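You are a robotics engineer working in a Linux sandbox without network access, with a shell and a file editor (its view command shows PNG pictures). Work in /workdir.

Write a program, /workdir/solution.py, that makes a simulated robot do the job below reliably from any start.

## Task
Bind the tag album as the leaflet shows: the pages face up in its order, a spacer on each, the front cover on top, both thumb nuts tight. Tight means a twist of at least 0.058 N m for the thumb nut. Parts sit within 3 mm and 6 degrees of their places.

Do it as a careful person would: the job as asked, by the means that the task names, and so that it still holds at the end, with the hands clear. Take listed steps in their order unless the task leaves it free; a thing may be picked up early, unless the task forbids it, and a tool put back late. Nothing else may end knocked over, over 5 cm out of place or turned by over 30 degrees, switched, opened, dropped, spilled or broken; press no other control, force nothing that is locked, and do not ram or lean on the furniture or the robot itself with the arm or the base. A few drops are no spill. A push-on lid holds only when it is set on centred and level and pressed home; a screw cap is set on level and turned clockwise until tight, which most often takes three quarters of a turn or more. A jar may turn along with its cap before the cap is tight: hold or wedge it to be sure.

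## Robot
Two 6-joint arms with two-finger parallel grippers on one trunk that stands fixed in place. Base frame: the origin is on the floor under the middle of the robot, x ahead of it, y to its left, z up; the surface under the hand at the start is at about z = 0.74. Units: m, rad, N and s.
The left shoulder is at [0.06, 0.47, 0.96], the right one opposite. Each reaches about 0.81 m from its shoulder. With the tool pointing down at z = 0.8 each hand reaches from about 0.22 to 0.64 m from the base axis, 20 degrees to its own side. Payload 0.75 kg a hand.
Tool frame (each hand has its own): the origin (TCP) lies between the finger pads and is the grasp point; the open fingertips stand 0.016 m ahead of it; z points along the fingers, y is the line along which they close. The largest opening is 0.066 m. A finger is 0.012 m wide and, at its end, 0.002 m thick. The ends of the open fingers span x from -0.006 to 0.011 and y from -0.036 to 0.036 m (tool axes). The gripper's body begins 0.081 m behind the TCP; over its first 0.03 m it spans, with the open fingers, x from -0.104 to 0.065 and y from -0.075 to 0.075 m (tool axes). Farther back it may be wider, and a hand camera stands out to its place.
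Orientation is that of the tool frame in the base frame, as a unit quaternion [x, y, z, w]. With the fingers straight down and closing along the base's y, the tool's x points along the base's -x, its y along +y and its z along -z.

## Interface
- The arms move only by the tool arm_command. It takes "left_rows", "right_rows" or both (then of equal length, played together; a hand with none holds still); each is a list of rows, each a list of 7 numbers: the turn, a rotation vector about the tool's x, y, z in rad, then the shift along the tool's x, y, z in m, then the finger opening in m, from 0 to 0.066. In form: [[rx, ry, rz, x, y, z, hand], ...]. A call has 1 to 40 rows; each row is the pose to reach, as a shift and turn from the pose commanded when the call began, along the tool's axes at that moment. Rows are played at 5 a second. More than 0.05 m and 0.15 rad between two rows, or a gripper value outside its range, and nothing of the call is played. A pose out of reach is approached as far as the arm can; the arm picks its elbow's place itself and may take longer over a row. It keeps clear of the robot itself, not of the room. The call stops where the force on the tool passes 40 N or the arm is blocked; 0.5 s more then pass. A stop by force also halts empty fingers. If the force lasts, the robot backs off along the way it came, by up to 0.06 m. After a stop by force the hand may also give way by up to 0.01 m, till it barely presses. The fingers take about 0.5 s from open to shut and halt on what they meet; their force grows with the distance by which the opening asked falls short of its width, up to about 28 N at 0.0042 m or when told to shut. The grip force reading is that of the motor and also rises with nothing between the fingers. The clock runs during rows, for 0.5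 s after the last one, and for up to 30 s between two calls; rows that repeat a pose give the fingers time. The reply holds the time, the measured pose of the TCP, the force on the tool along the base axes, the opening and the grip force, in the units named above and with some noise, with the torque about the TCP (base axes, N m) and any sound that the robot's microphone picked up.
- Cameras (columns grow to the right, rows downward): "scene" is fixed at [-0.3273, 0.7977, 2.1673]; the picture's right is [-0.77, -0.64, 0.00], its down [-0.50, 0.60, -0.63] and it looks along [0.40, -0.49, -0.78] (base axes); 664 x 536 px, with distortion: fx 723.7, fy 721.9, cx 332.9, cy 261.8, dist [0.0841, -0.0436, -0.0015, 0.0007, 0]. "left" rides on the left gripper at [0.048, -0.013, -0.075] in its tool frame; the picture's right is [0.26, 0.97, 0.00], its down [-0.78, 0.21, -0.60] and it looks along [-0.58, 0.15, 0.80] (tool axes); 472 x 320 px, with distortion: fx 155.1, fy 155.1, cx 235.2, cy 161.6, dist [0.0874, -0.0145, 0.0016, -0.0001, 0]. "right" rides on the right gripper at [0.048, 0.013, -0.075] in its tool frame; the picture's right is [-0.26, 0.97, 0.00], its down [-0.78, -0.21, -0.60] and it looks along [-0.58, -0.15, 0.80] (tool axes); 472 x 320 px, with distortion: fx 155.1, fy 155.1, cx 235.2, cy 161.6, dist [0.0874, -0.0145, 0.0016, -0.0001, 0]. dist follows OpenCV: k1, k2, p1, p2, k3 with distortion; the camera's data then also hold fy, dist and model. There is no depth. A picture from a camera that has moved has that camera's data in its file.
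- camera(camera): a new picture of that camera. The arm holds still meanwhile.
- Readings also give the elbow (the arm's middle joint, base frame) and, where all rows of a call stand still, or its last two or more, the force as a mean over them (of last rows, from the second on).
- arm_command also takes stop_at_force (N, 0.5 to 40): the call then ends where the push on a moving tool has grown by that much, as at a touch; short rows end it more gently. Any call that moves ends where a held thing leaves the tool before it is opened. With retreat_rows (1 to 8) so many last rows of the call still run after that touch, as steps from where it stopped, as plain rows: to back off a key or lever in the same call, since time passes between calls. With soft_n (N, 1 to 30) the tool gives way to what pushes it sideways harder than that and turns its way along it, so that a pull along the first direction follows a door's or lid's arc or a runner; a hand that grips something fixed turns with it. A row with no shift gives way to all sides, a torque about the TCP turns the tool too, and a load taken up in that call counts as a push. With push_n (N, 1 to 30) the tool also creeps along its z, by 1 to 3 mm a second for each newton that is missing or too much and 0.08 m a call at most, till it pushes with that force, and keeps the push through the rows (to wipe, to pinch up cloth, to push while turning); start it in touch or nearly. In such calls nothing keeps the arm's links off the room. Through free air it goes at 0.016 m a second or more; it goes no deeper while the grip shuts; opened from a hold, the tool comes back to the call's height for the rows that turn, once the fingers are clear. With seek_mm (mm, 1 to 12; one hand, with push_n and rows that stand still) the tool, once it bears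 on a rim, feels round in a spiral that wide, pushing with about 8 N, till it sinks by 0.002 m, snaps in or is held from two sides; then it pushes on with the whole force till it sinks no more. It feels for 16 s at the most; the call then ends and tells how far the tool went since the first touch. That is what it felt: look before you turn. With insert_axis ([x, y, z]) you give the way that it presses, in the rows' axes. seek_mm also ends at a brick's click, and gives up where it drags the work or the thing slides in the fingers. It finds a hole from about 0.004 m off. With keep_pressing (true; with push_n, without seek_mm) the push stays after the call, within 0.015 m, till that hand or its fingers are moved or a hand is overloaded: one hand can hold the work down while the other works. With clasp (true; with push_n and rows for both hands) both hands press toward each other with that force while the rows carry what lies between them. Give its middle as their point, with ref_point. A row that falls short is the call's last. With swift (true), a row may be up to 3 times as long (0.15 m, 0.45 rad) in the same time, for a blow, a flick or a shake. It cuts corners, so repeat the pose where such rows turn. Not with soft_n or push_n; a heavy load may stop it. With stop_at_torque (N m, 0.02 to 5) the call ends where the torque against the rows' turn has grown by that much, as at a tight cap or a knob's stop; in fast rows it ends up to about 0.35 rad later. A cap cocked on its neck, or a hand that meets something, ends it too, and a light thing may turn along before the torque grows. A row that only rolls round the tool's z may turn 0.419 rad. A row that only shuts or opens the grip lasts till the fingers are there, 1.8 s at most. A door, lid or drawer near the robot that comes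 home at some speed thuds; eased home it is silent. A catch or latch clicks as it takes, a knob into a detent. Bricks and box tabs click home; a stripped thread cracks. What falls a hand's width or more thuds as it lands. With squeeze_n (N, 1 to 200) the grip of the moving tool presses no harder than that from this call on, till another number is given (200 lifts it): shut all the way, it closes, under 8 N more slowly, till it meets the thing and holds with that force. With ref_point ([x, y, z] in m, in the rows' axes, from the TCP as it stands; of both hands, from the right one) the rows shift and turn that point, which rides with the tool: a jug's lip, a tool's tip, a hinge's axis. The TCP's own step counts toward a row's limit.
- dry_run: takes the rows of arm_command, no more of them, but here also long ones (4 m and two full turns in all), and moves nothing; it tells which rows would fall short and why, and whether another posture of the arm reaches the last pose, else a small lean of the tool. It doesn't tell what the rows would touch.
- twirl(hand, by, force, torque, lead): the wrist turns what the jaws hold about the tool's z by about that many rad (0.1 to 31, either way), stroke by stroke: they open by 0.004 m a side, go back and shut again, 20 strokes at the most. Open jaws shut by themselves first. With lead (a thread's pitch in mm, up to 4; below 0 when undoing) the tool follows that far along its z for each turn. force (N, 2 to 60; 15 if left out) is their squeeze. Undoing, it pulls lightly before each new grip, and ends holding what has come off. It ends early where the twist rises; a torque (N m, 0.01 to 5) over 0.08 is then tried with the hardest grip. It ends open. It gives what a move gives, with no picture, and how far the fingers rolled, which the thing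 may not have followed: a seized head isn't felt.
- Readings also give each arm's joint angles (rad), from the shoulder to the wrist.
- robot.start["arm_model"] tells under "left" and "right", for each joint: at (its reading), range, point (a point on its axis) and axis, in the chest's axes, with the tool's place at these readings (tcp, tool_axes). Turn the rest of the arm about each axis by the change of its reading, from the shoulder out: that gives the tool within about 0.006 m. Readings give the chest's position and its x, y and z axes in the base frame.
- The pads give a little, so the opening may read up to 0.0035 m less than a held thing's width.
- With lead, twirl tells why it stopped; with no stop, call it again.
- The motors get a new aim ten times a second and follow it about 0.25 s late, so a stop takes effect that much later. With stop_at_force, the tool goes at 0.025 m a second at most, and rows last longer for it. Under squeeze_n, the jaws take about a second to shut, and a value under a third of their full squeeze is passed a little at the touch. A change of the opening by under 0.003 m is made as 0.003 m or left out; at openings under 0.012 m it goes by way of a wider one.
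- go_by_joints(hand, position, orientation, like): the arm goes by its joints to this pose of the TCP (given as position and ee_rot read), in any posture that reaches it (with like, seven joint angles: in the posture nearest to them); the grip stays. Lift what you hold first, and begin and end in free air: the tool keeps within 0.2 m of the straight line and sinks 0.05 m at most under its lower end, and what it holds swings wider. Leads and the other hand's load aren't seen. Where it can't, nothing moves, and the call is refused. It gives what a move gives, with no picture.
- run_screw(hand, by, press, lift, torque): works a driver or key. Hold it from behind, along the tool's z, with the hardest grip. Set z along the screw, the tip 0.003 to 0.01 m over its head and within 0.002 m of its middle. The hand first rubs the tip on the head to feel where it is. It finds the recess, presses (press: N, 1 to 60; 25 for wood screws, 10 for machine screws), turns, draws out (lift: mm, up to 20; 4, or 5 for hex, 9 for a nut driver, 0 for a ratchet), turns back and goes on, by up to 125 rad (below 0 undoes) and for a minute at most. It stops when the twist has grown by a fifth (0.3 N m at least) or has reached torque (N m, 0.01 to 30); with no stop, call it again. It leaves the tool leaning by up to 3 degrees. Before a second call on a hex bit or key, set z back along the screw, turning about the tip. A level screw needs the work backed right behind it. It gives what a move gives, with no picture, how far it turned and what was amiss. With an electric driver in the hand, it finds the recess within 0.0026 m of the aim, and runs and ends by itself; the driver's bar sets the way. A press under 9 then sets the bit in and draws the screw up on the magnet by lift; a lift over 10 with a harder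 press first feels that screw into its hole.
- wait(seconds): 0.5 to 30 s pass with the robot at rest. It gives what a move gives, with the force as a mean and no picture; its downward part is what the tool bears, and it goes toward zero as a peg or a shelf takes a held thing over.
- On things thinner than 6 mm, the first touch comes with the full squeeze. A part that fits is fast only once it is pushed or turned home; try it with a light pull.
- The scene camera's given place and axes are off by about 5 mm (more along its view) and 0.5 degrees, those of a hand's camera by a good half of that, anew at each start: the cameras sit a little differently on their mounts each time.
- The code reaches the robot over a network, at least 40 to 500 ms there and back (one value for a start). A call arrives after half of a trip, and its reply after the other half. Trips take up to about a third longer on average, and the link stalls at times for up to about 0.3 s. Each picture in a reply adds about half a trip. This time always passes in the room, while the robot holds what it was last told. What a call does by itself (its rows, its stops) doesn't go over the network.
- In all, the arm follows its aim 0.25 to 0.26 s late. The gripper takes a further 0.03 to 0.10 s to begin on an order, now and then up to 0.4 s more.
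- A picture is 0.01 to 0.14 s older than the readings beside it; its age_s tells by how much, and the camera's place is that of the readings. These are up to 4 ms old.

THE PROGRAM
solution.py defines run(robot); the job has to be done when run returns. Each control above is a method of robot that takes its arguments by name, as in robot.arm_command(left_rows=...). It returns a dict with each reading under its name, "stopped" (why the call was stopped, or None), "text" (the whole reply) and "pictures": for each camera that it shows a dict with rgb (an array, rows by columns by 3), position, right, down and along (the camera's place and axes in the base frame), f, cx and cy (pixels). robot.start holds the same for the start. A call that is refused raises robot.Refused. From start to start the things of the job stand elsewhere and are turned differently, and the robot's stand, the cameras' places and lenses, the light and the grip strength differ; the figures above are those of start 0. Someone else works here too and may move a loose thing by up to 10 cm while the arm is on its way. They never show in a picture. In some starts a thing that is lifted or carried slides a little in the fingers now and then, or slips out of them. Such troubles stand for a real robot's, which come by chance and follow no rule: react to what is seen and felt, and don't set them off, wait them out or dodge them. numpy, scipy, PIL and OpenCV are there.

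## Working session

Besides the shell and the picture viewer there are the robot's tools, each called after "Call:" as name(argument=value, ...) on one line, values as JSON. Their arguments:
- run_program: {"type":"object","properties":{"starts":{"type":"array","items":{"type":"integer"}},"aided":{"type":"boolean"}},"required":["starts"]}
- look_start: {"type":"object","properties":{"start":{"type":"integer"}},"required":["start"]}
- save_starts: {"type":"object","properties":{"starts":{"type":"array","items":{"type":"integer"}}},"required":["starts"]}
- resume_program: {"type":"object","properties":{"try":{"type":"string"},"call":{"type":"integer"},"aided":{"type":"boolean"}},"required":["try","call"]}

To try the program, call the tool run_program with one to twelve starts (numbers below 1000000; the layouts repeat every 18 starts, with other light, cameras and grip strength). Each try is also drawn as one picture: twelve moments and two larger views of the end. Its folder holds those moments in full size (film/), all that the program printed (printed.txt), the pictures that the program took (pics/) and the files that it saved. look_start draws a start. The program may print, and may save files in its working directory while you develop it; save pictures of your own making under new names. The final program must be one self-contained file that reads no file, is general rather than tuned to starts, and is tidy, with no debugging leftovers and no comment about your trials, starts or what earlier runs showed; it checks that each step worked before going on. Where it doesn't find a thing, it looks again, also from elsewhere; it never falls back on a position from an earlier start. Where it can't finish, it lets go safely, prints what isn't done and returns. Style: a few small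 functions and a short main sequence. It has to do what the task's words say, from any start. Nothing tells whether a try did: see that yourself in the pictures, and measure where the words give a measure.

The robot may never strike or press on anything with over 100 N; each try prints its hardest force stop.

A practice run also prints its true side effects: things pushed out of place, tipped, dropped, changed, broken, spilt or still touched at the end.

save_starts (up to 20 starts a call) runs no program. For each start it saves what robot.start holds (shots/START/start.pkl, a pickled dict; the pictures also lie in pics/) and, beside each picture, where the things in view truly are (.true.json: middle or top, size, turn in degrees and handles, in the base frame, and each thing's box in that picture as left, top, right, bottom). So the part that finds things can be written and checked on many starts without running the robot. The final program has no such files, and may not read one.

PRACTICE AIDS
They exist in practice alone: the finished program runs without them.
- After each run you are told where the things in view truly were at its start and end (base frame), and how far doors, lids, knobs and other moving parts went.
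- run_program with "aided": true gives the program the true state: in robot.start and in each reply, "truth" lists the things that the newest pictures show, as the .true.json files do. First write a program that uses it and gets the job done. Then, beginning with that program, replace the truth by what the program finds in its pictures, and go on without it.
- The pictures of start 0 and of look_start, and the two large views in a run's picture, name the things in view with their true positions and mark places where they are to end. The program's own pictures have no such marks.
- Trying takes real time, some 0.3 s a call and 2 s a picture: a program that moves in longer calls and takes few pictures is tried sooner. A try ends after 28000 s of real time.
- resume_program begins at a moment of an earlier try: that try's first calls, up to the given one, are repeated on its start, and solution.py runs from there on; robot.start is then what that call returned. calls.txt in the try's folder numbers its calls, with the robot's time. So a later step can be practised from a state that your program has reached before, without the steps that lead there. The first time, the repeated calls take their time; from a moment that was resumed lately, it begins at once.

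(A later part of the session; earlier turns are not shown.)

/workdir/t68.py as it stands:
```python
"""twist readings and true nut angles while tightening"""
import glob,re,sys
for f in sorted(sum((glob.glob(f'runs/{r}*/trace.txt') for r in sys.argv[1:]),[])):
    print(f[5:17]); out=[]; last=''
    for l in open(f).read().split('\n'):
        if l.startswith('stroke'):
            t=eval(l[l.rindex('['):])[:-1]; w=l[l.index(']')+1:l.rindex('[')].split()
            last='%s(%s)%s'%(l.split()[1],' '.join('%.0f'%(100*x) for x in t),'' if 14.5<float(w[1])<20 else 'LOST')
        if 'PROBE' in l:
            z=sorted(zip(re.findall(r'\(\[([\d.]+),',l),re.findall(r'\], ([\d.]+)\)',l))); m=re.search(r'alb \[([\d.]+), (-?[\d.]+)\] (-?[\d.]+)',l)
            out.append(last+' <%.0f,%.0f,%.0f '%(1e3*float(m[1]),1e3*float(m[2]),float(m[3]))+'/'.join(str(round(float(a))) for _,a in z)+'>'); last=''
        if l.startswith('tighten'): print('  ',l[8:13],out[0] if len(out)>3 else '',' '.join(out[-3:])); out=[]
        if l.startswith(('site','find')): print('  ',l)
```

Call:
run_program(starts=[414,415,416,417,418,419,420,421,422,423,424,425], aided=true)

```text
start 414: the program ran to its end; ended at 2583 s after 1442 calls; force stops 0; side effects: none; picture: runs/056_start414/film.png
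truly, at the start (base frame, m): back cover middle [0.538, 0.015, 0.767], turned -88.0 degrees; album page middle [0.561, 0.307, 0.76], turned -87.0 degrees; spine spacer middle [0.369, 0.165, 0.758], turned -87.0 degrees; album page middle [0.375, -0.33, 0.76], turned -90.0 degrees; spine spacer middle [0.469, 0.171, 0.758], turned -87.0 degrees; album page middle [0.362, 0.295, 0.76], turned -87.0 degrees; spine spacer middle [0.569, 0.177, 0.758], turned -87.0 degrees; album page middle [0.475, -0.33, 0.76], turned -90.0 degrees; spine spacer middle [0.375, -0.2, 0.758], turned -90.0 degrees; album page middle [0.462, 0.301, 0.76], turned -87.0 degrees; spine spacer middle [0.475, -0.2, 0.758], turned -90.0 degrees; front cover middle [0.575, -0.33, 0.757], turned -90.0 degrees; thumb nut middle [0.55, -0.205, 0.755], turned 90.0 degrees; thumb nut middle [0.602, -0.205, 0.755], turned 90.0 degrees; cover board middle [0.475, -0.295, 0.748], turned -90.0 degrees; page board middle [0.464, 0.266, 0.748], turned -87.0 degrees
truly, at the end (base frame, m): back cover middle [0.338, -0.004, 0.767], turned 67.0 degrees; album page middle [0.338, -0.004, 0.746], turned 67.0 degrees; album page middle [0.338, -0.004, 0.754], turned 66.0 degrees; album page middle [0.338, -0.004, 0.761], turned 67.0 degrees; spine spacer middle [0.315, -0.056, 0.755], turned -114.0 degrees; album page middle [0.338, -0.004, 0.769], turned 66.0 degrees; album page middle [0.338, -0.004, 0.776], turned 67.0 degrees; spine spacer middle [0.315, -0.056, 0.748], turned 66.0 degrees; front cover middle [0.337, -0.004, 0.781], turned 67.0 degrees; thumb nut middle [0.3, -0.05, 0.79], turned -70.0 degrees; thumb nut middle [0.331, -0.063, 0.79], turned -101.0 degrees; cover board middle [0.475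, -0.295, 0.748], turned -90.0 degrees; page board middle [0.464, 0.266, 0.748], turned -87.0 degrees; tea towel middle [0.676, 0.517, 0.761], its own corners [[0.557, 0.588, 0.747], [0.557, 0.432, 0.759], [0.793, 0.446, 0.747], [0.793, 0.587, 0.747]], 32% lying open; linen tray middle [0.675, 0.515, 0.76], turned -90.0 degrees
DONE
cpu 77

start 415: the program ran to its end; ended at 1994 s after 1325 calls; force stops 0; side effects: none; picture: runs/056_start415/film.png
truly, at the start (base frame, m): back cover middle [0.42, 0.038, 0.767], turned -112.0 degrees; album page middle [0.514, 0.354, 0.76], turned -73.0 degrees; spine spacer middle [0.36, 0.172, 0.758], turned -73.0 degrees; album page middle [0.335, -0.282, 0.76], turned -88.0 degrees; spine spacer middle [0.456, 0.201, 0.758], turned -73.0 degrees; album page middle [0.322, 0.297, 0.76], turned -73.0 degrees; spine spacer middle [0.551, 0.23, 0.758], turned -73.0 degrees; album page middle [0.435, -0.279, 0.76], turned -88.0 degrees; spine spacer middle [0.331, -0.152, 0.758], turned -88.0 degrees; album page middle [0.418, 0.326, 0.76], turned -73.0 degrees; spine spacer middle [0.431, -0.149, 0.758], turned -88.0 degrees; front cover middle [0.535, -0.276, 0.757], turned -88.0 degrees; thumb nut middle [0.499, -0.145, 0.755], turned -128.0 degrees; thumb nut middle [0.545, -0.132, 0.755], turned -131.0 degrees; page board middle [0.428, 0.292, 0.748], turned -73.0 degrees; cover board middle [0.434, -0.244, 0.748], turned -88.0 degrees
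truly, at the end (base frame, m): back cover middle [0.317, -0.001, 0.767], turned 64.0 degrees; album page middle [0.316, 0.0, 0.746], turned 64.0 degrees; album page middle [0.316, 0.0, 0.754], turned 65.0 degrees; spine spacer middle [0.292, -0.051, 0.77], turned -116.0 degrees; album page middle [0.316, 0.0, 0.761], turned 65.0 degrees; album page middle [0.316, 0.0, 0.769], turned 64.0 degrees; spine spacer middle [0.292, -0.052, 0.763], turned -116.0 degrees; album page middle [0.317, 0.0, 0.776], turned 63.0 degrees; spine spacer middle [0.291, -0.051, 0.778], turned -116.0 degrees; front cover middle [0.317, -0.001, 0.781], turned 63.0 degrees; thumb nut middle [0.277, -0.045, 0.79], turned -156.0 degrees; thumb nut middle [0.307, -0.06, 0.79], turned -153.0 degrees; page board middle [0.428, 0.292, 0.748], turned -73.0 degrees; cover board middle [0.434, -0.244, 0.748], turned -88.0 degrees; tea towel middle [0.626, 0.567, 0.761], its own corners [[0.507, 0.638, 0.747], [0.507, 0.482, 0.759], [0.743, 0.496, 0.747], [0.743, 0.637, 0.747]], 32% lying open; linen tray middle [0.625, 0.565, 0.76], turned -90.0 degrees
DONE
cpu 74

start 416: the program ran to its end; ended at 2472 s after 1411 calls; force stops 0; side effects: none; picture: runs/056_start416/film.png
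truly, at the start (base frame, m): back cover middle [0.443, 0.029, 0.767], turned -83.0 degrees; album page middle [0.545, 0.314, 0.76], turned -103.0 degrees; spine spacer middle [0.32, 0.233, 0.758], turned -103.0 degrees; album page middle [0.325, -0.28, 0.76], turned -90.0 degrees; spine spacer middle [0.418, 0.21, 0.758], turned -103.0 degrees; album page middle [0.35, 0.36, 0.76], turned -103.0 degrees; spine spacer middle [0.515, 0.187, 0.758], turned -103.0 degrees; album page middle [0.425, -0.28, 0.76], turned -90.0 degrees; spine spacer middle [0.325, -0.15, 0.758], turned -90.0 degrees; album page middle [0.447, 0.337, 0.76], turned -103.0 degrees; spine spacer middle [0.425, -0.15, 0.758], turned -90.0 degrees; front cover middle [0.525, -0.28, 0.757], turned -90.0 degrees; thumb nut middle [0.517, -0.141, 0.755], turned -164.0 degrees; thumb nut middle [0.552, -0.155, 0.755], turned 90.0 degrees; page board middle [0.439, 0.303, 0.748], turned -103.0 degrees; cover board middle [0.425, -0.245, 0.748], turned -90.0 degrees
truly, at the end (base frame, m): album page middle [0.34, 0.034, 0.746], turned 103.0 degrees; album page middle [0.34, 0.033, 0.754], turned 104.0 degrees; album page middle [0.34, 0.033, 0.761], turned 104.0 degrees; album page middle [0.34, 0.033, 0.769], turned 103.0 degrees; album page middle [0.34, 0.033, 0.776], turned 103.0 degrees; front cover middle [0.34, 0.033, 0.781], turned 103.0 degrees; thumb nut middle [0.37, -0.018, 0.79], turned -140.0 degrees; thumb nut middle [0.337, -0.026, 0.79], turned 132.0 degrees; page board middle [0.439, 0.303, 0.748], turned -103.0 degrees; cover board middle [0.425, -0.245, 0.748], turned -90.0 degrees; tea towel middle [0.626, 0.567, 0.761], its own corners [[0.507, 0.638, 0.747], [0.507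, 0.482, 0.759], [0.743, 0.496, 0.747], [0.743, 0.637, 0.747]], 32% lying open; linen tray middle [0.625, 0.565, 0.76], turned -90.0 degrees
 "/workdir/lib.py", line 744, in find
    raise Trouble(f"the {thing.name} is nowhere to be seen")
lib.Trouble: the front cover is nowhere to be seen

cpu 92

start 417: the program ran to its end; ended at 1733 s after 1174 calls; force stops 0; side effects: none; picture: runs/056_start417/film.png
truly, at the start (base frame, m): back cover middle [0.43, 0.043, 0.767], turned -86.0 degrees; album page middle [0.511, 0.348, 0.76], turned -87.0 degrees; spine spacer middle [0.319, 0.207, 0.758], turned -87.0 degrees; album page middle [0.325, -0.28, 0.76], turned -90.0 degrees; spine spacer middle [0.419, 0.213, 0.758], turned -87.0 degrees; album page middle [0.312, 0.337, 0.76], turned -87.0 degrees; spine spacer middle [0.518, 0.218, 0.758], turned -87.0 degrees; album page middle [0.425, -0.28, 0.76], turned -90.0 degrees; spine spacer middle [0.325, -0.15, 0.758], turned -90.0 degrees; album page middle [0.411, 0.342, 0.76], turned -87.0 degrees; spine spacer middle [0.425, -0.15, 0.758], turned -90.0 degrees; front cover middle [0.525, -0.28, 0.757], turned -90.0 degrees; thumb nut middle [0.5, -0.155, 0.755], turned 90.0 degrees; thumb nut middle [0.551, -0.17, 0.755], turned -83.0 degrees; cover board middle [0.425, -0.245, 0.748], turned -90.0 degrees; page board middle [0.413, 0.307, 0.748], turned -87.0 degrees
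truly, at the end (base frame, m): back cover middle [0.315, 0.045, 0.767], turned 57.0 degrees; album page middle [0.315, 0.046, 0.746], turned 58.0 degrees; album page middle [0.314, 0.046, 0.754], turned 58.0 degrees; album page middle [0.314, 0.046, 0.761], turned 58.0 degrees; album page middle [0.314, 0.046, 0.769], turned 58.0 degrees; album page middle [0.314, 0.046, 0.776], turned 58.0 degrees; front cover middle [0.314, 0.047, 0.782], turned 58.0 degrees; thumb nut middle [0.27, 0.007, 0.79], turned 88.0 degrees; thumb nut middle [0.298, -0.012, 0.79], turned -166.0 degrees; page board middle [0.413, 0.307, 0.748], turned -87.0 degrees; cover board middle [0.425, -0.245, 0.748], turned -90.0 degrees; tea towel middle [0.625, 0.567, 0.761], its own corners [[0.507, 0.638, 0.747], [0.507, 0.482, 0.759], [0.743, 0.496, 0.747], [0.742, 0.637, 0.747]], 32% lying open; linen tray middle [0.625, 0.565, 0.76], turned -90.0 degrees
DONE
cpu 65

start 418: the program ran to its end; ended at 2032 s after 1332 calls; force stops 0; side effects: none; picture: runs/056_start418/film.png
truly, at the start (base frame, m): back cover middle [0.362, -0.002, 0.767], turned -89.0 degrees; album page middle [0.49, 0.298, 0.76], turned -90.0 degrees; spine spacer middle [0.29, 0.168, 0.758], turned -90.0 degrees; album page middle [0.298, -0.337, 0.76], turned -86.0 degrees; spine spacer middle [0.39, 0.168, 0.758], turned -90.0 degrees; album page middle [0.29, 0.298, 0.76], turned -90.0 degrees; spine spacer middle [0.49, 0.168, 0.758], turned -90.0 degrees; album page middle [0.398, -0.33, 0.76], turned -86.0 degrees; spine spacer middle [0.289, -0.208, 0.758], turned -86.0 degrees; album page middle [0.39, 0.298, 0.76], turned -90.0 degrees; spine spacer middle [0.388, -0.2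, 0.758], turned -86.0 degrees; front cover middle [0.498, -0.322, 0.757], turned -86.0 degrees; thumb nut middle [0.479, -0.187, 0.755], turned -111.0 degrees; thumb nut middle [0.515, -0.196, 0.755], turned 94.0 degrees; cover board middle [0.395, -0.295, 0.748], turned -86.0 degrees; page board middle [0.39, 0.263, 0.748], turned -90.0 degrees
truly, at the end (base frame, m): back cover middle [0.354, 0.015, 0.767], turned 79.0 degrees; album page middle [0.354, 0.014, 0.746], turned 79.0 degrees; spine spacer middle [0.342, -0.041, 0.748], turned -101.0 degrees; album page middle [0.353, 0.015, 0.754], turned 79.0 degrees; spine spacer middle [0.343, -0.041, 0.763], turned -101.0 degrees; album page middle [0.354, 0.015, 0.761], turned 79.0 degrees; spine spacer middle [0.342, -0.04, 0.778], turned -101.0 degrees; album page middle [0.353, 0.015, 0.769], turned 79.0 degrees; spine spacer middle [0.343, -0.041, 0.77], turned 79.0 degrees; album page middle [0.354, 0.015, 0.776], turned 79.0 degrees; spine spacer middle [0.342, -0.041, 0.755], turned 79.0 degrees; front cover middle [0.353, 0.016, 0.781], turned 79.0 degrees; thumb nut middle [0.359, -0.045, 0.79], turned -146.0 degrees; thumb nut middle [0.326, -0.038, 0.79], turned 103.0 degrees; cover board middle [0.395, -0.295, 0.748], turned -86.0 degrees; page board middle [0.39, 0.263, 0.748], turned -90.0 degrees
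DONE
cpu 75

start 419: the program ran to its end; ended at 2370 s after 1535 calls; force stops 0; side effects: none; picture: runs/056_start419/film.png
truly, at the start (base frame, m): back cover middle [0.51, -0.022, 0.767], turned 19.0 degrees; album page middle [0.61, 0.304, 0.76], turned -91.0 degrees; spine spacer middle [0.407, 0.178, 0.758], turned -91.0 degrees; album page middle [0.375, -0.33, 0.76], turned -90.0 degrees; spine spacer middle [0.507, 0.176, 0.758], turned -91.0 degrees; album page middle [0.41, 0.308, 0.76], turned -91.0 degrees; spine spacer middle [0.607, 0.174, 0.758], turned -91.0 degrees; album page middle [0.475, -0.33, 0.76], turned -90.0 degrees; spine spacer middle [0.375, -0.2, 0.758], turned -90.0 degrees; album page middle [0.51, 0.306, 0.76], turned -91.0 degrees; spine spacer middle [0.475, -0.2, 0.758], turned -90.0 degrees; front cover middle [0.575, -0.33, 0.757], turned -90.0 degrees; thumb nut middle [0.55, -0.205, 0.755], turned 90.0 degrees; thumb nut middle [0.602, -0.205, 0.755], turned 90.0 degrees; cover board middle [0.475, -0.295, 0.748], turned -90.0 degrees; page board middle [0.509, 0.271, 0.748], turned -91.0 degrees
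truly, at the end (base frame, m): back cover middle [0.412, 0.042, 0.767], turned 79.0 degrees; album page middle [0.411, 0.042, 0.746], turned 80.0 degrees; album page middle [0.412, 0.042, 0.754], turned 80.0 degrees; album page middle [0.411, 0.042, 0.761], turned 80.0 degrees; album page middle [0.412, 0.042, 0.769], turned 80.0 degrees; album page middle [0.411, 0.042, 0.776], turned 80.0 degrees; spine spacer middle [0.402, -0.014, 0.748], turned 80.0 degrees; front cover middle [0.413, 0.042, 0.781], turned 78.0 degrees; thumb nut middle [0.418, -0.017, 0.79], turned -53.0 degrees; thumb nut middle [0.385, -0.011, 0.79], turned 120.0 degrees; cover board middle [0.475, -0.295, 0.748], turned -90.0 degrees; page board middle [0.509, 0.271, 0.748], turned -91.0 degrees; tea towel middle [0.675, 0.517, 0.761], its own corners [[0.557, 0.588, 0.747], [0.557, 0.432, 0.759], [0.793, 0.446, 0.747], [0.792, 0.587, 0.747]], 32% lying open; linen tray middle [0.675, 0.515, 0.76], turned -90.0 degrees
DONE
cpu 109

start 420: the program ran to its end; ended at 2134 s after 1364 calls; force stops 0; side effects: none; picture: runs/056_start420/film.png
truly, at the start (base frame, m): back cover middle [0.512, -0.055, 0.767], turned -58.0 degrees; album page middle [0.6, 0.259, 0.76], turned -86.0 degrees; spine spacer middle [0.409, 0.116, 0.758], turned -86.0 degrees; album page middle [0.375, -0.377, 0.76], turned -89.0 degrees; spine spacer middle [0.509, 0.123, 0.758], turned -86.0 degrees; album page middle [0.4, 0.245, 0.76], turned -86.0 degrees; spine spacer middle [0.608, 0.129, 0.758], turned -86.0 degrees; album page middle [0.475, -0.376, 0.76], turned -89.0 degrees; spine spacer middle [0.373, -0.247, 0.758], turned -89.0 degrees; album page middle [0.5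, 0.252, 0.76], turned -86.0 degrees; spine spacer middle [0.473, -0.246, 0.758], turned -89.0 degrees; front cover middle [0.575, -0.375, 0.757], turned -89.0 degrees; thumb nut middle [0.548, -0.251, 0.755], turned 91.0 degrees; thumb nut middle [0.607, -0.27, 0.755], turned -147.0 degrees; cover board middle [0.474, -0.341, 0.748], turned -89.0 degrees; page board middle [0.502, 0.217, 0.748], turned -86.0 degrees
truly, at the end (base frame, m): back cover middle [0.394, -0.01, 0.767], turned 92.0 degrees; album page middle [0.394, -0.01, 0.746], turned 92.0 degrees; spine spacer middle [0.397, -0.067, 0.748], turned -87.0 degrees; album page middle [0.394, -0.011, 0.754], turned 93.0 degrees; spine spacer middle [0.396, -0.068, 0.763], turned -87.0 degrees; album page middle [0.394, -0.01, 0.761], turned 93.0 degrees; spine spacer middle [0.397, -0.067, 0.77], turned 92.0 degrees; album page middle [0.394, -0.01, 0.769], turned 93.0 degrees; spine spacer middle [0.396, -0.067, 0.778], turned 92.0 degrees; album page middle [0.395, -0.01, 0.776], turned 92.0 degrees; spine spacer middle [0.397, -0.067, 0.755], turned 93.0 degrees; front cover middle [0.394, -0.01, 0.781], turned 92.0 degrees; thumb nut middle [0.414, -0.066, 0.79], turned 46.0 degrees; thumb nut middle [0.38, -0.068, 0.79], turned -133.0 degrees; cover board middle [0.474, -0.341, 0.748], turned -89.0 degrees; page board middle [0.505, 0.221, 0.748], turned -86.0 degrees
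DONE
cpu 84

start 421: the program ran to its end; ended at 2329 s after 1543 calls; force stops 0; side effects: none; picture: runs/056_start421/film.png
truly, at the start (base frame, m): back cover middle [0.452, 0.043, 0.767], turned -121.0 degrees; album page middle [0.531, 0.348, 0.76], turned -78.0 degrees; spine spacer middle [0.361, 0.18, 0.758], turned -78.0 degrees; album page middle [0.326, -0.269, 0.76], turned -93.0 degrees; spine spacer middle [0.459, 0.2, 0.758], turned -78.0 degrees; album page middle [0.335, 0.307, 0.76], turned -78.0 degrees; spine spacer middle [0.557, 0.22, 0.758], turned -78.0 degrees; album page middle [0.426, -0.274, 0.76], turned -93.0 degrees; spine spacer middle [0.332, -0.139, 0.758], turned -93.0 degrees; album page middle [0.433, 0.327, 0.76], turned -78.0 degrees; spine spacer middle [0.432, -0.144, 0.758], turned -93.0 degrees; front cover middle [0.526, -0.278, 0.757], turned -93.0 degrees; thumb nut middle [0.521, -0.151, 0.755], turned 151.0 degrees; thumb nut middle [0.558, -0.155, 0.755], turned 87.0 degrees; page board middle [0.44, 0.293, 0.748], turned -78.0 degrees; cover board middle [0.427, -0.239, 0.748], turned -93.0 degrees
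truly, at the end (base frame, m): album page middle [0.323, 0.02, 0.746], turned 62.0 degrees; album page middle [0.322, 0.021, 0.754], turned 63.0 degrees; album page middle [0.323, 0.019, 0.761], turned 62.0 degrees; album page middle [0.322, 0.02, 0.769], turned 63.0 degrees; album page middle [0.322, 0.02, 0.776], turned 62.0 degrees; front cover middle [0.323, 0.02, 0.781], turned 62.0 degrees; thumb nut middle [0.311, -0.039, 0.79], turned -29.0 degrees; thumb nut middle [0.281, -0.023, 0.79], turned -14.0 degrees; page board middle [0.44, 0.293, 0.748], turned -78.0 degrees; cover board middle [0.427, -0.239, 0.748], turned -93.0 degrees; tea towel middle [0.626, 0.567, 0.761], its own corners [[0.507, 0.638, 0.747], [0.507, 0.482, 0.759], [0.743, 0.496, 0.747], [0.743, 0.637, 0.747]], 32% lying open; linen tray middle [0.625, 0.565, 0.76], turned -90.0 degrees; leaflet middle [0.728, 0.105, 0.873], turned -91.0 degrees
DONE
cpu 88

start 422: the program ran to its end; ended at 1983 s after 1326 calls; force stops 0; side effects: none; picture: runs/056_start422/film.png
truly, at the start (base frame, m): back cover middle [0.519, -0.009, 0.767], turned -76.0 degrees; album page middle [0.577, 0.288, 0.76], turned -88.0 degrees; spine spacer middle [0.382, 0.151, 0.758], turned -88.0 degrees; album page middle [0.375, -0.33, 0.76], turned -90.0 degrees; spine spacer middle [0.482, 0.155, 0.758], turned -88.0 degrees; album page middle [0.377, 0.281, 0.76], turned -88.0 degrees; spine spacer middle [0.582, 0.158, 0.758], turned -88.0 degrees; album page middle [0.475, -0.33, 0.76], turned -90.0 degrees; spine spacer middle [0.375, -0.2, 0.758], turned -90.0 degrees; album page middle [0.477, 0.285, 0.76], turned -88.0 degrees; spine spacer middle [0.475, -0.2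, 0.758], turned -90.0 degrees; front cover middle [0.575, -0.33, 0.757], turned -90.0 degrees; thumb nut middle [0.55, -0.205, 0.755], turned 90.0 degrees; thumb nut middle [0.602, -0.205, 0.755], turned 90.0 degrees; page board middle [0.479, 0.25, 0.748], turned -88.0 degrees; cover board middle [0.475, -0.295, 0.748], turned -90.0 degrees
truly, at the end (base frame, m): album page middle [0.389, 0.016, 0.746], turned 50.0 degrees; album page middle [0.389, 0.017, 0.769], turned 50.0 degrees; album page middle [0.389, 0.017, 0.776], turned 50.0 degrees; front cover middle [0.388, 0.018, 0.781], turned 51.0 degrees; thumb nut middle [0.366, -0.038, 0.79], turned 24.0 degrees; thumb nut middle [0.339, -0.016, 0.79], turned -121.0 degrees; cover board middle [0.475, -0.295, 0.748], turned -90.0 degrees; page board middle [0.479, 0.25, 0.748], turned -88.0 degrees; linen tray middle [0.675, 0.515, 0.76], turned -90.0 degrees
DONE
cpu 88

start 423: the program ran to its end; ended at 1870 s after 1297 calls; force stops 0; side effects: none; picture: runs/056_start423/film.png
truly, at the start (base frame, m): back cover middle [0.423, -0.061, 0.767], turned -99.0 degrees; album page middle [0.507, 0.239, 0.76], turned -91.0 degrees; spine spacer middle [0.304, 0.113, 0.758], turned -91.0 degrees; album page middle [0.3, -0.385, 0.76], turned -87.0 degrees; spine spacer middle [0.404, 0.111, 0.758], turned -91.0 degrees; album page middle [0.307, 0.243, 0.76], turned -91.0 degrees; spine spacer middle [0.504, 0.109, 0.758], turned -91.0 degrees; album page middle [0.4, -0.38, 0.76], turned -87.0 degrees; spine spacer middle [0.293, -0.256, 0.758], turned -87.0 degrees; album page middle [0.407, 0.241, 0.76], turned -91.0 degrees; spine spacer middle [0.393, -0.25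, 0.758], turned -87.0 degrees; front cover middle [0.5, -0.375, 0.757], turned -87.0 degrees; thumb nut middle [0.468, -0.251, 0.755], turned 93.0 degrees; thumb nut middle [0.52, -0.248, 0.755], turned 93.0 degrees; cover board middle [0.398, -0.345, 0.748], turned -87.0 degrees; page board middle [0.406, 0.206, 0.748], turned -91.0 degrees
truly, at the end (base frame, m): back cover middle [0.307, 0.002, 0.767], turned 100.0 degrees; album page middle [0.307, 0.003, 0.746], turned 100.0 degrees; album page middle [0.307, 0.002, 0.754], turned 101.0 degrees; album page middle [0.307, 0.002, 0.761], turned 100.0 degrees; album page middle [0.307, 0.002, 0.769], turned 100.0 degrees; album page middle [0.306, 0.002, 0.776], turned 101.0 degrees; front cover middle [0.306, 0.002, 0.781], turned 100.0 degrees; thumb nut middle [0.3, -0.057, 0.79], turned -36.0 degrees; thumb nut middle [0.333, -0.051, 0.79], turned 96.0 degrees; cover board middle [0.398, -0.345, 0.748], turned -87.0 degrees; page board middle [0.411, 0.215, 0.748], turned -92.0 degrees; tea towel middle [0.575, 0.467, 0.761], its own corners [[0.457, 0.538, 0.747], [0.457, 0.382, 0.759], [0.693, 0.396, 0.747], [0.692, 0.537, 0.747]], 32% lying open; linen tray middle [0.575, 0.465, 0.76], turned -90.0 degrees; leaflet middle [0.712, -0.142, 0.873], turned -82.0 degrees
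DONE
cpu 70

start 424: the program ran to its end; ended at 2208 s after 1270 calls; force stops 0; side effects: none; picture: runs/056_start424/film.png
truly, at the start (base frame, m): back cover middle [0.507, 0.055, 0.767], turned -123.0 degrees; album page middle [0.592, 0.336, 0.76], turned -88.0 degrees; spine spacer middle [0.397, 0.199, 0.758], turned -88.0 degrees; album page middle [0.375, -0.28, 0.76], turned -90.0 degrees; spine spacer middle [0.496, 0.203, 0.758], turned -88.0 degrees; album page middle [0.392, 0.329, 0.76], turned -88.0 degrees; spine spacer middle [0.596, 0.206, 0.758], turned -88.0 degrees; album page middle [0.475, -0.28, 0.76], turned -90.0 degrees; spine spacer middle [0.375, -0.15, 0.758], turned -90.0 degrees; album page middle [0.492, 0.332, 0.76], turned -88.0 degrees; spine spacer middle [0.475, -0.15, 0.758], turned -90.0 degrees; front cover middle [0.575, -0.28, 0.757], turned -90.0 degrees; thumb nut middle [0.566, -0.143, 0.755], turned 25.0 degrees; thumb nut middle [0.618, -0.148, 0.755], turned -80.0 degrees; cover board middle [0.475, -0.245, 0.748], turned -90.0 degrees; page board middle [0.493, 0.297, 0.748], turned -88.0 degrees
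truly, at the end (base frame, m): album page middle [0.394, 0.048, 0.746], turned 54.0 degrees; album page middle [0.393, 0.048, 0.754], turned 54.0 degrees; album page middle [0.393, 0.049, 0.761], turned 55.0 degrees; album page middle [0.393, 0.048, 0.769], turned 54.0 degrees; album page middle [0.394, 0.048, 0.776], turned 54.0 degrees; front cover middle [0.394, 0.048, 0.781], turned 53.0 degrees; thumb nut middle [0.374, -0.008, 0.79], turned -7.0 degrees; thumb nut middle [0.347, 0.012, 0.79], turned -81.0 degrees; page board middle [0.493, 0.297, 0.748], turned -88.0 degrees; cover board middle [0.475, -0.245, 0.748], turned -90.0 degrees; tea towel middle [0.676, 0.567, 0.761], its own corners [[0.557, 0.638, 0.747], [0.557, 0.482, 0.759], [0.793, 0.496, 0.747], [0.793, 0.637, 0.747]], 32% lying open; linen tray middle [0.675, 0.565, 0.76], turned -90.0 degrees
DONE
cpu 76

start 425: the program ran to its end; ended at 2289 s after 1380 calls; force stops 0; side effects: none; picture: runs/056_start425/film.png
truly, at the start (base frame, m): back cover middle [0.383, 0.011, 0.767], turned -100.0 degrees; album page middle [0.491, 0.297, 0.76], turned -87.0 degrees; spine spacer middle [0.297, 0.158, 0.758], turned -87.0 degrees; album page middle [0.28, -0.321, 0.76], turned -90.0 degrees; spine spacer middle [0.397, 0.162, 0.758], turned -87.0 degrees; album page middle [0.291, 0.287, 0.76], turned -87.0 degrees; spine spacer middle [0.497, 0.167, 0.758], turned -87.0 degrees; album page middle [0.38, -0.321, 0.76], turned -90.0 degrees; spine spacer middle [0.281, -0.191, 0.758], turned -90.0 degrees; album page middle [0.391, 0.292, 0.76], turned -87.0 degrees; spine spacer middle [0.381, -0.191, 0.758], turned -90.0 degrees; front cover middle [0.48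, -0.322, 0.757], turned -90.0 degrees; thumb nut middle [0.456, -0.197, 0.755], turned 90.0 degrees; thumb nut middle [0.511, -0.187, 0.755], turned -141.0 degrees; page board middle [0.392, 0.257, 0.748], turned -87.0 degrees; cover board middle [0.381, -0.286, 0.748], turned -90.0 degrees
truly, at the end (base frame, m): back cover middle [0.315, 0.046, 0.767], turned 56.0 degrees; album page middle [0.315, 0.046, 0.746], turned 57.0 degrees; spine spacer middle [0.283, -0.001, 0.748], turned -124.0 degrees; album page middle [0.314, 0.047, 0.754], turned 57.0 degrees; spine spacer middle [0.284, -0.001, 0.755], turned -123.0 degrees; album page middle [0.315, 0.046, 0.761], turned 57.0 degrees; spine spacer middle [0.283, -0.001, 0.77], turned -123.0 degrees; album page middle [0.314, 0.047, 0.769], turned 57.0 degrees; spine spacer middle [0.283, -0.001, 0.778], turned 56.0 degrees; album page middle [0.316, 0.046, 0.776], turned 55.0 degrees; spine spacer middle [0.283, -0.001, 0.763], turned 57.0 degrees; front cover middle [0.315, 0.047, 0.781], turned 56.0 degrees; thumb nut middle [0.298, -0.011, 0.79], turned -24.0 degrees; thumb nut middle [0.269, 0.008, 0.79], turned 170.0 degrees; cover board middle [0.381, -0.286, 0.748], turned -90.0 degrees; page board middle [0.395, 0.263, 0.748], turned -88.0 degrees
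DONE
cpu 99
```

```bash
cd /workdir; cat ev2.sh; ./ev2.sh 056 | cut -c1-200; python3 t68.py 056 | cut -c1-230
```

```text
#!/bin/sh
for d in runs/$1_*; do echo -n "${d#runs/}: "; grep -nE "NOT|EASE|PULL|find|set down [fpstygb][^a]|STOPPED|None$" $d/trace.txt | grep -vE "torque|SNAP|see " | sed 's/stopped in row//; s/thumb //' | cut -c1-60 | tr '\n' '|' | cut -c1-${2:-600}; echo; done | grep -v '^$'
056_start414: 610:set down nut True|890:tighten -0.02 None|924:tighten -0.02 None|988:tighten 0.02 None|1016:STOPPED 1384  2 (right hand): the held thing left the t|1019:tighten 0.02 None|
056_start415: 551:set down nut True|830:STOPPED 1111  2 (right hand): the held thing left the to|833:tighten -0.02 None|836:tighten -0.02 None|840:find front cover False 0.06|841:find front cover True
056_start416: 486:PULL OUT|506:PULL OUT|583:EASE BACK|633:PULL OUT|931:STOPPED 1225  2 (right hand): the held thing left the to|934:tighten 0.02 None|938:find front cover True 0.48|983:tighten 0.02 No
056_start417: 123:EASE BACK|455:EASE BACK|687:find nut True 0.93|
056_start418: 308:EASE BACK|489:PULL OUT|511:PULL OUT|584:EASE BACK|592:EASE BACK|721:STOPPED 826  2 (right hand): the held thing left the too|724:tighten -0.02 None|931:STOPPED 1213  2 (right hand): 
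056_start419: 111:PULL OUT|231:EASE BACK|402:set down spacer True|710:STOPPED 842  2 (right hand): the held thing left the too|713:tighten -0.02 None|772:set down nut True|776:find nut True 0.74|780:f
056_start420: 387:set down spacer True|517:EASE BACK|718:set down nut True|866:STOPPED 1159  2 (right hand): the held thing left the to|869:tighten -0.02 None|892:STOPPED 1199  2 (right hand): the hel
056_start421: 21:STOPPED 47  8 (left hand): the held thing left the tool; |22:find back cover True 0.83|41:STOPPED 66  11 (left hand): the held thing left the tool;|42:find back cover True 0.84|180:ST
056_start422: 19:find back cover True 0.76|443:EASE BACK|736:set down nut True|
056_start423: 124:EASE BACK|224:EASE BACK|415:EASE BACK|427:EASE BACK|439:EASE BACK|447:EASE BACK|450:PULL OUT|480:EASE BACK|581:EASE BACK|939:STOPPED 1232  2 (right hand): the held thing left the to|
056_start424: 68:EASE BACK|123:EASE BACK|391:PULL OUT|496:PULL OUT|521:EASE BACK|610:set down nut True|711:tighten -0.02 None|801:set down nut True|
056_start425: 143:STOPPED 166  8 (right hand): the held thing left the too|145:NOT THREADED yellow page|146:set down yellow page False|147:find pink page True 0.69|148:find yellow page False 0.26|149:
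056_start414
   site [0.35, -0.02, 0.74, 0.0, 0.0, 1.5]
   -0.02  <350,35,86 83> 825(9 3 -0 1 0) <350,35,86 335> 1192(4 6 10 6 3) <350,35,85 336> 2321(18 18) <352,38,83 328>
   0.02   <352,39,84 92/328> 2292(11 5 -1 -2 10) <356,38,79 349/328> 2386(1 7 5 5 13 10 9) <356,38,78 260/329> 2392(17) <356,36,78 257/329>
   -0.02   <356,36,78 257/329> 92(6 1 6 12)LOST <357,29,76 256/290>
   -0.02  <357,29,76 256/290> 92(3 4 11 10 4 17) <360,31,71 257/215> 188(11 7 7 2 10 8 6 15 9 7) <360,38,68 257/192> 188()LOST <350,16,68 257/192>
   -0.02   <350,16,68 257/192> 36(18 20 13) <354,18,64 257/192>
   0.02    <354,18,64 257/192> 92(16 10 13 3 12 5 10) <356,22,53 247/192> 92()LOST <328,7,69 246/192>
   0.02    <328,7,69 246/192> 52(9 6 4)LOST <334,-1,72 240/193>
   0.02    <334,-1,72 240/193> 42(8 18 10 14) <338,-4,67 222/192>
056_start415
   site [0.3, -0.02, 0.74, 0.0, 0.0, 1.5]
   -0.02   <289,35,86 234> 92(6 5 3 4) <289,35,86 144> 2259(4 13 17 23) <295,36,80 199>
   0.02   <294,37,80 230/199> 1742(5 7 0 6 10) <296,39,79 298/199> 2200(4 3 7 -4 13) <298,37,75 204/199> 2219(17 16 19) <297,37,75 190/198>
   -0.02   <297,37,75 190/198> 75(10 6 4 1)LOST <293,7,71 191/167>
   -0.02  
   find front cover False 0.06
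   find front cover True 0.76
   -0.02   <293,7,71 191/167> 52(13 4 3)LOST <300,3,76 190/166>
   -0.02   <300,3,76 190/166> 46(1 -0)LOST <308,-3,79 191/166>
   -0.02   <308,-3,79 191/166> 36(17 17 21) <313,-2,72 191/143>
   0.02    <313,-2,72 191/143> 77(17 8 2 7 12 17 14) <317,-1,64 140/143>
056_start416
   site [0.3, -0.02, 0.74, 0.0, 0.0, 1.5]
   -0.02  <309,27,85 201> 183(2 11 6 -3 -1) <309,28,85 20> 2203(6 8 7 4 8 11 8) <313,30,81 191> 2234(9 10 11 12 16) <313,30,81 176>
   0.02   <313,31,81 301/176> 1650(2 3 4 9 8 2 6) <317,29,76 112/177> 2386(11 4 9 6 12 7 6) <317,29,76 112/176> 2474(8 5 4 15 17 14) <317,30,75 32/176>
   -0.02   <316,30,75 32/177> 58(3 12 18 18) <321,29,70 33/123>
   0.02    <321,28,70 33/123> 92(4 2 3 5) <327,-51,-21 123/32> 150(9 9 4 -2)LOST <303,-50,-32 123/33>
   find front cover True 0.48
   site [0.3, -0.02, 0.74, 0.0, 0.0, 1.5]
   0.02    <308,36,87 29/117> 46(0 0)LOST <320,37,89 28/117>
   0.02    <320,37,89 29/117> 48(11 8 9 7 -1)LOST <341,33,103 29/117>
   find front cover False 0.02
   find front cover False 0.1
   find front cover False 0.05
   find front cover False 0.15
   find front cover False 0.07
   find front cover False 0.19
   find front cover False 0.22
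   find front cover False 0.19
   find front cover False 0.1
   find front cover False 0.13
   find front cover False 0.26
   find front cover False 0.09
   find front cover False 0.17
   find front cover False 0.1
   find front cover False 0.23
   find front cover False 0.14
   find front cover False 0.06
   find front cover False 0.06
056_start417
   site [0.3, -0.02, 0.74, 0.0, 0.0, 1.5]
   -0.02  <304,41,84 268> 92(0 6 -1 -1) <304,40,84 176> 2292(3 2 14 4 2) <310,44,77 165> 2373(3 8 6 19 18) <309,49,74 136>
   find thumb nut True 0.93
   0.02   <308,50,73 90/137> 1375(6 0 9 1 0) <312,49,68 160/137> 2200(3 2 5 -1 9) <312,49,68 67/137> 2242(6 12 14 13) <311,49,68 33/137>
   -0.02   <311,49,68 33/137> 42(11 17 12 20) <314,49,62 33/137>
   0.02    <314,49,62 33/137> 58(11 11 5 20) <315,45,57 31/137>
056_start418
   site [0.3, -0.02, 0.74, 0.0, 0.0, 1.5]
   -0.02  <312,37,85 247> 92(3 1 -1 0) <313,34,85 156> 2292(1 9 2 2 -2) <318,40,79 162> 2367(14 3 3 2)LOST <323,29,87 135>
   -0.02   <323,29,87 135> 58(3 19 12 11) <325,35,77 135>
   0.02    <325,38,77 94/135> 92(-3 1 4 5) <325,37,77 3/134> 2242(12 9 11 14) <328,37,72 37/135>
   -0.02   <328,37,72 37/135> 48(7 10 13 12 14) <328,41,64 38/136>
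   0.02    <328,41,65 37/135> 94(9 4 12 17 3 7 -2)LOST <336,9,74 25/135>
   find front cover False 0.13
   find front cover True 0.63
   0.02    <336,9,74 25/135> 52(17 6 -5)LOST <353,13,87 25/136>
   0.02    <353,13,87 25/136> 65(7 5 15 15 15) <354,15,79 24/135>
056_start419
   site [0.36, -0.02, 0.74, 0.0, 0.0, 1.5]
   -0.02  <380,28,84 80> 2200(2 2 5 9) <389,29,75 72> 2292(7 11 0 7 10 7 3 6) <389,31,74 347> 2373(7 5 12 5 1)LOST <393,17,83 314>
   -0.02   <393,17,83 314> 58(6 13 16 10) <395,21,72 313>
   find thumb nut True 0.74
   find thumb nut True 0.69
   find thumb nut False 0.24
   find thumb nut False 0.26
   find thumb nut True 0.72
   find thumb nut True 0.72
   find thumb nut False 0.22
   find thumb nut True 0.62
   0.02    <397,21,70 101/313> 92(1 1 3 2) <397,21,70 19/313> 2265(4 8 15 14 13) <401,17,63 57/313>
   -0.02   <401,17,63 57/313> 92(6 5 -0 3)LOST <393,-9,61 57/306>
   site [0.36, -0.02, 0.74, 0.0, 0.0, 1.5]
   find front cover False 0.03
   find front cover False 0.1
   find front cover False 0.33
   find front cover False 0.09
   find front cover False 0.31
   find front cover True 0.66
   -0.02   <369,31,91 68/300> 46(1 -0)LOST <382,28,94 65/301>
   -0.02   <382,28,94 65/301> 46(0 -1)LOST <394,27,96 64/296>
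   -0.02   <394,27,96 64/296> 94(4 18 9 9 6 18 9) <402,25,91 64/227> 94()LOST <398,42,96 65/228>
   -0.02   <402,42,93 65/228> 36(10 16 19) <407,44,87 65/228>
   0.02    <407,44,87 65/228> 42(9 11 14 16) <412,42,79 41/228>
056_start420
   site [0.37, -0.05, 0.74, 0.0, 0.0, 1.5]
   -0.02  <373,8,86 101> 2292(-2 9 7 2 0 15) <379,10,78 32> 2386(6 2 5 14 7 8 7) <379,15,76 351> 2405(14 12 11) <378,10,75 344>
   0.02   <377,10,76 206/343> 1375(2 2 9 5 4 6) <382,9,70 292/343> 2200(5 1 3 11) <382,8,69 199/344> 2251(8 10 10 8 10 11 15 12) <382,9,68 163/344>
   -0.02   <382,9,68 163/344> 46(-4 -3)LOST <391,6,70 163/341>
   -0.02   <391,6,70 163/341> 69(6 6 -3)LOST <400,-2,68 163/317>
   -0.02   <400,-2,68 163/317> 65(3 15 13 8 9) <404,2,58 162/313>
   site [0.37, -0.05, 0.74, 0.0, 0.0, 1.5]
   0.02    <372,-10,89 155/313> 52(19 6 1)LOST <389,-10,99 155/314>
   0.02    <389,-10,99 155/314> 42(9 15 18 17) <395,-10,92 135/313>
056_start421
   site [0.31, -0.02, 0.74, 0.0, 0.0, 1.5]
   find back cover True 0.83
   find back cover True 0.84
   find yellow page True 0.86
   -0.02  <313,28,85 160> 1375(9 3 -1 -0 2) <312,28,85 246> 2384(6 12 5 1 11) <317,30,81 344> 2455(13 11 1 9 5 2)LOST <326,10,96 312>
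   -0.02   <326,10,96 312> 88(5 14 13 2 7 3)LOST <324,28,81 312>
   -0.02   <326,28,79 313> 94(5 15 10 10 5 8 7)LOST <325,44,69 312>
   -0.02   <325,44,69 312> 58(6 17 16 7) <327,44,61 312>
   0.02   <327,46,60 97/312> 2384(12 10 2 3 0 5 3) <330,44,56 301/313> 2478(10 5 -2 15 12 14 2) <329,49,52 284/312> 2478()LOST <299,28,71 284/313>
   0.02    <299,28,71 285/313> 0()LOST <309,24,79 284/312>
   0.02    <309,24,79 284/312> 36(16 18 10) <313,23,74 285/313>
   -0.02   <313,23,74 285/313> 81(6 9 9 5 20) <317,25,67 285/269>
   0.02    <317,25,67 285/269> 42(15 13 14 4) <323,20,62 284/269>
056_start422
   site [0.36, -0.03, 0.74, 0.0, 0.0, 1.5]
   find back cover True 0.76
   -0.02  <367,18,87 95> 2200(6 2 7 9 2 6 -0) <372,22,83 64> 2294(10 4 11 7 5 8 8) <372,22,82 342> 2343(4 16 11 8 10) <370,22,80 333>
   0.02    <371,24,80 103/333> 92(6 1 -1 -1) <371,25,80 12/333> 2265(-0 10 9 14 13) <373,23,77 53/333>
   -0.02   <373,23,77 53/333> 36(19 18 9) <374,26,70 54/333>
   0.02   <374,26,70 54/333> 92(9 3 -0 -0 10) <378,21,65 345/333> 183(4 2 2 3 10) <378,22,64 257/333> 254(5 12 5 11 13 16) <378,23,62 191/334>
   -0.02   <382,22,60 192/334> 36(18 22 8) <387,22,56 191/333>
   0.02    <387,22,56 191/333> 36(19 16 18) <389,17,50 189/334>
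056_start423
   site [0.29, -0.06, 0.74, 0.0, 0.0, 1.7]
   -0.02  <281,-1,93 91> 1378(8 9 6 6 7 9 7) <282,1,92 154> 2203(6 11 11 13 9 8 5 7) <284,1,90 69> 2297(8 7 6 5 14 15 14) <285,1,90 355>
   0.02   <285,1,90 94/355> 2292(13 8 11 12 5 -1 5 5) <290,0,84 344/355> 2384(7 9 7 5 4 2 9) <290,0,84 255/356> 2415(8 11 10 9 15) <290,0,83 229/356>
   -0.02   <290,0,84 228/355> 48(10 10 14 10 13) <289,1,77 228/356>
   0.02    <289,1,77 228/356> 52(11 6 1)LOST <304,3,104 228/355>
   find front cover True 0.71
   0.02    <304,3,104 228/355> 36(12 16 19) <307,2,100 224/355>
056_start424
   site [0.37, -0.02, 0.74, 0.0, 0.0, 1.5]
   -0.02   <369,37,84 23> 92(3 1 1 2) <373,36,80 296> 1008()LOST <381,45,86 111>
   -0.02  <381,45,86 111> 92(4 -0 0 2) <386,45,82 24> 1283(3 10 7 9 4 2 16) <386,49,78 305> 1302(15 8 9) <386,47,78 300>
   0.02    <386,47,79 276/299> 92(6 4 1 3) <386,44,79 193/300> 2265(5 9 10 11 15) <391,46,72 235/300>
   -0.02   <391,46,72 235/300> 58(12 12 6 17) <393,51,60 236/300>
   0.02    <393,51,60 236/300> 36(15 20 16) <394,48,54 225/299>
056_start425
   site [0.3, -0.02, 0.74, 0.0, 0.0, 1.5]
   find pink page True 0.69
   find yellow page False 0.26
   find yellow page False 0.2
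   find yellow page False 0.24
   find yellow page False 0.03
   find yellow page False 0.28
   find yellow page False 0.16
   find yellow page False 0.04
   find yellow page True 0.87
   -0.02  <315,30,83 83> 92(3 3 -0 -3) <318,28,80 354> 2384(10 2 10 12 4 5 2) <320,39,72 318> 2384()LOST <310,12,68 319>
   -0.02   <310,12,68 319> 92(3 2 16 11 14 2 10) <316,19,59 295> 111(7 11 2)LOST <257,9,75 295>
   find front cover True 0.92
   site [0.3, -0.02, 0.74, 0.0, 0.0, 1.5]
   -0.02   <293,33,85 295> 36(17 19 13) <295,37,76 295>
   0.02    <294,37,75 213/295> 92(-1 3 -4 3) <294,37,75 121/295> 367()LOST <305,49,77 195/295>
   0.02   <305,49,77 195/295> 1378(10 6 4 5 4) <310,48,72 293/295> 1653(4 4 7 4 11) <310,46,73 21/295> 1918(4 11 4 16 13) <309,46,71 130/295>
   -0.02   <309,46,71 130/295> 36(18 21 17) <313,49,64 129/279>
   0.02    <313,49,64 129/279> 42(14 17 13 10) <315,46,56 114/279>
```

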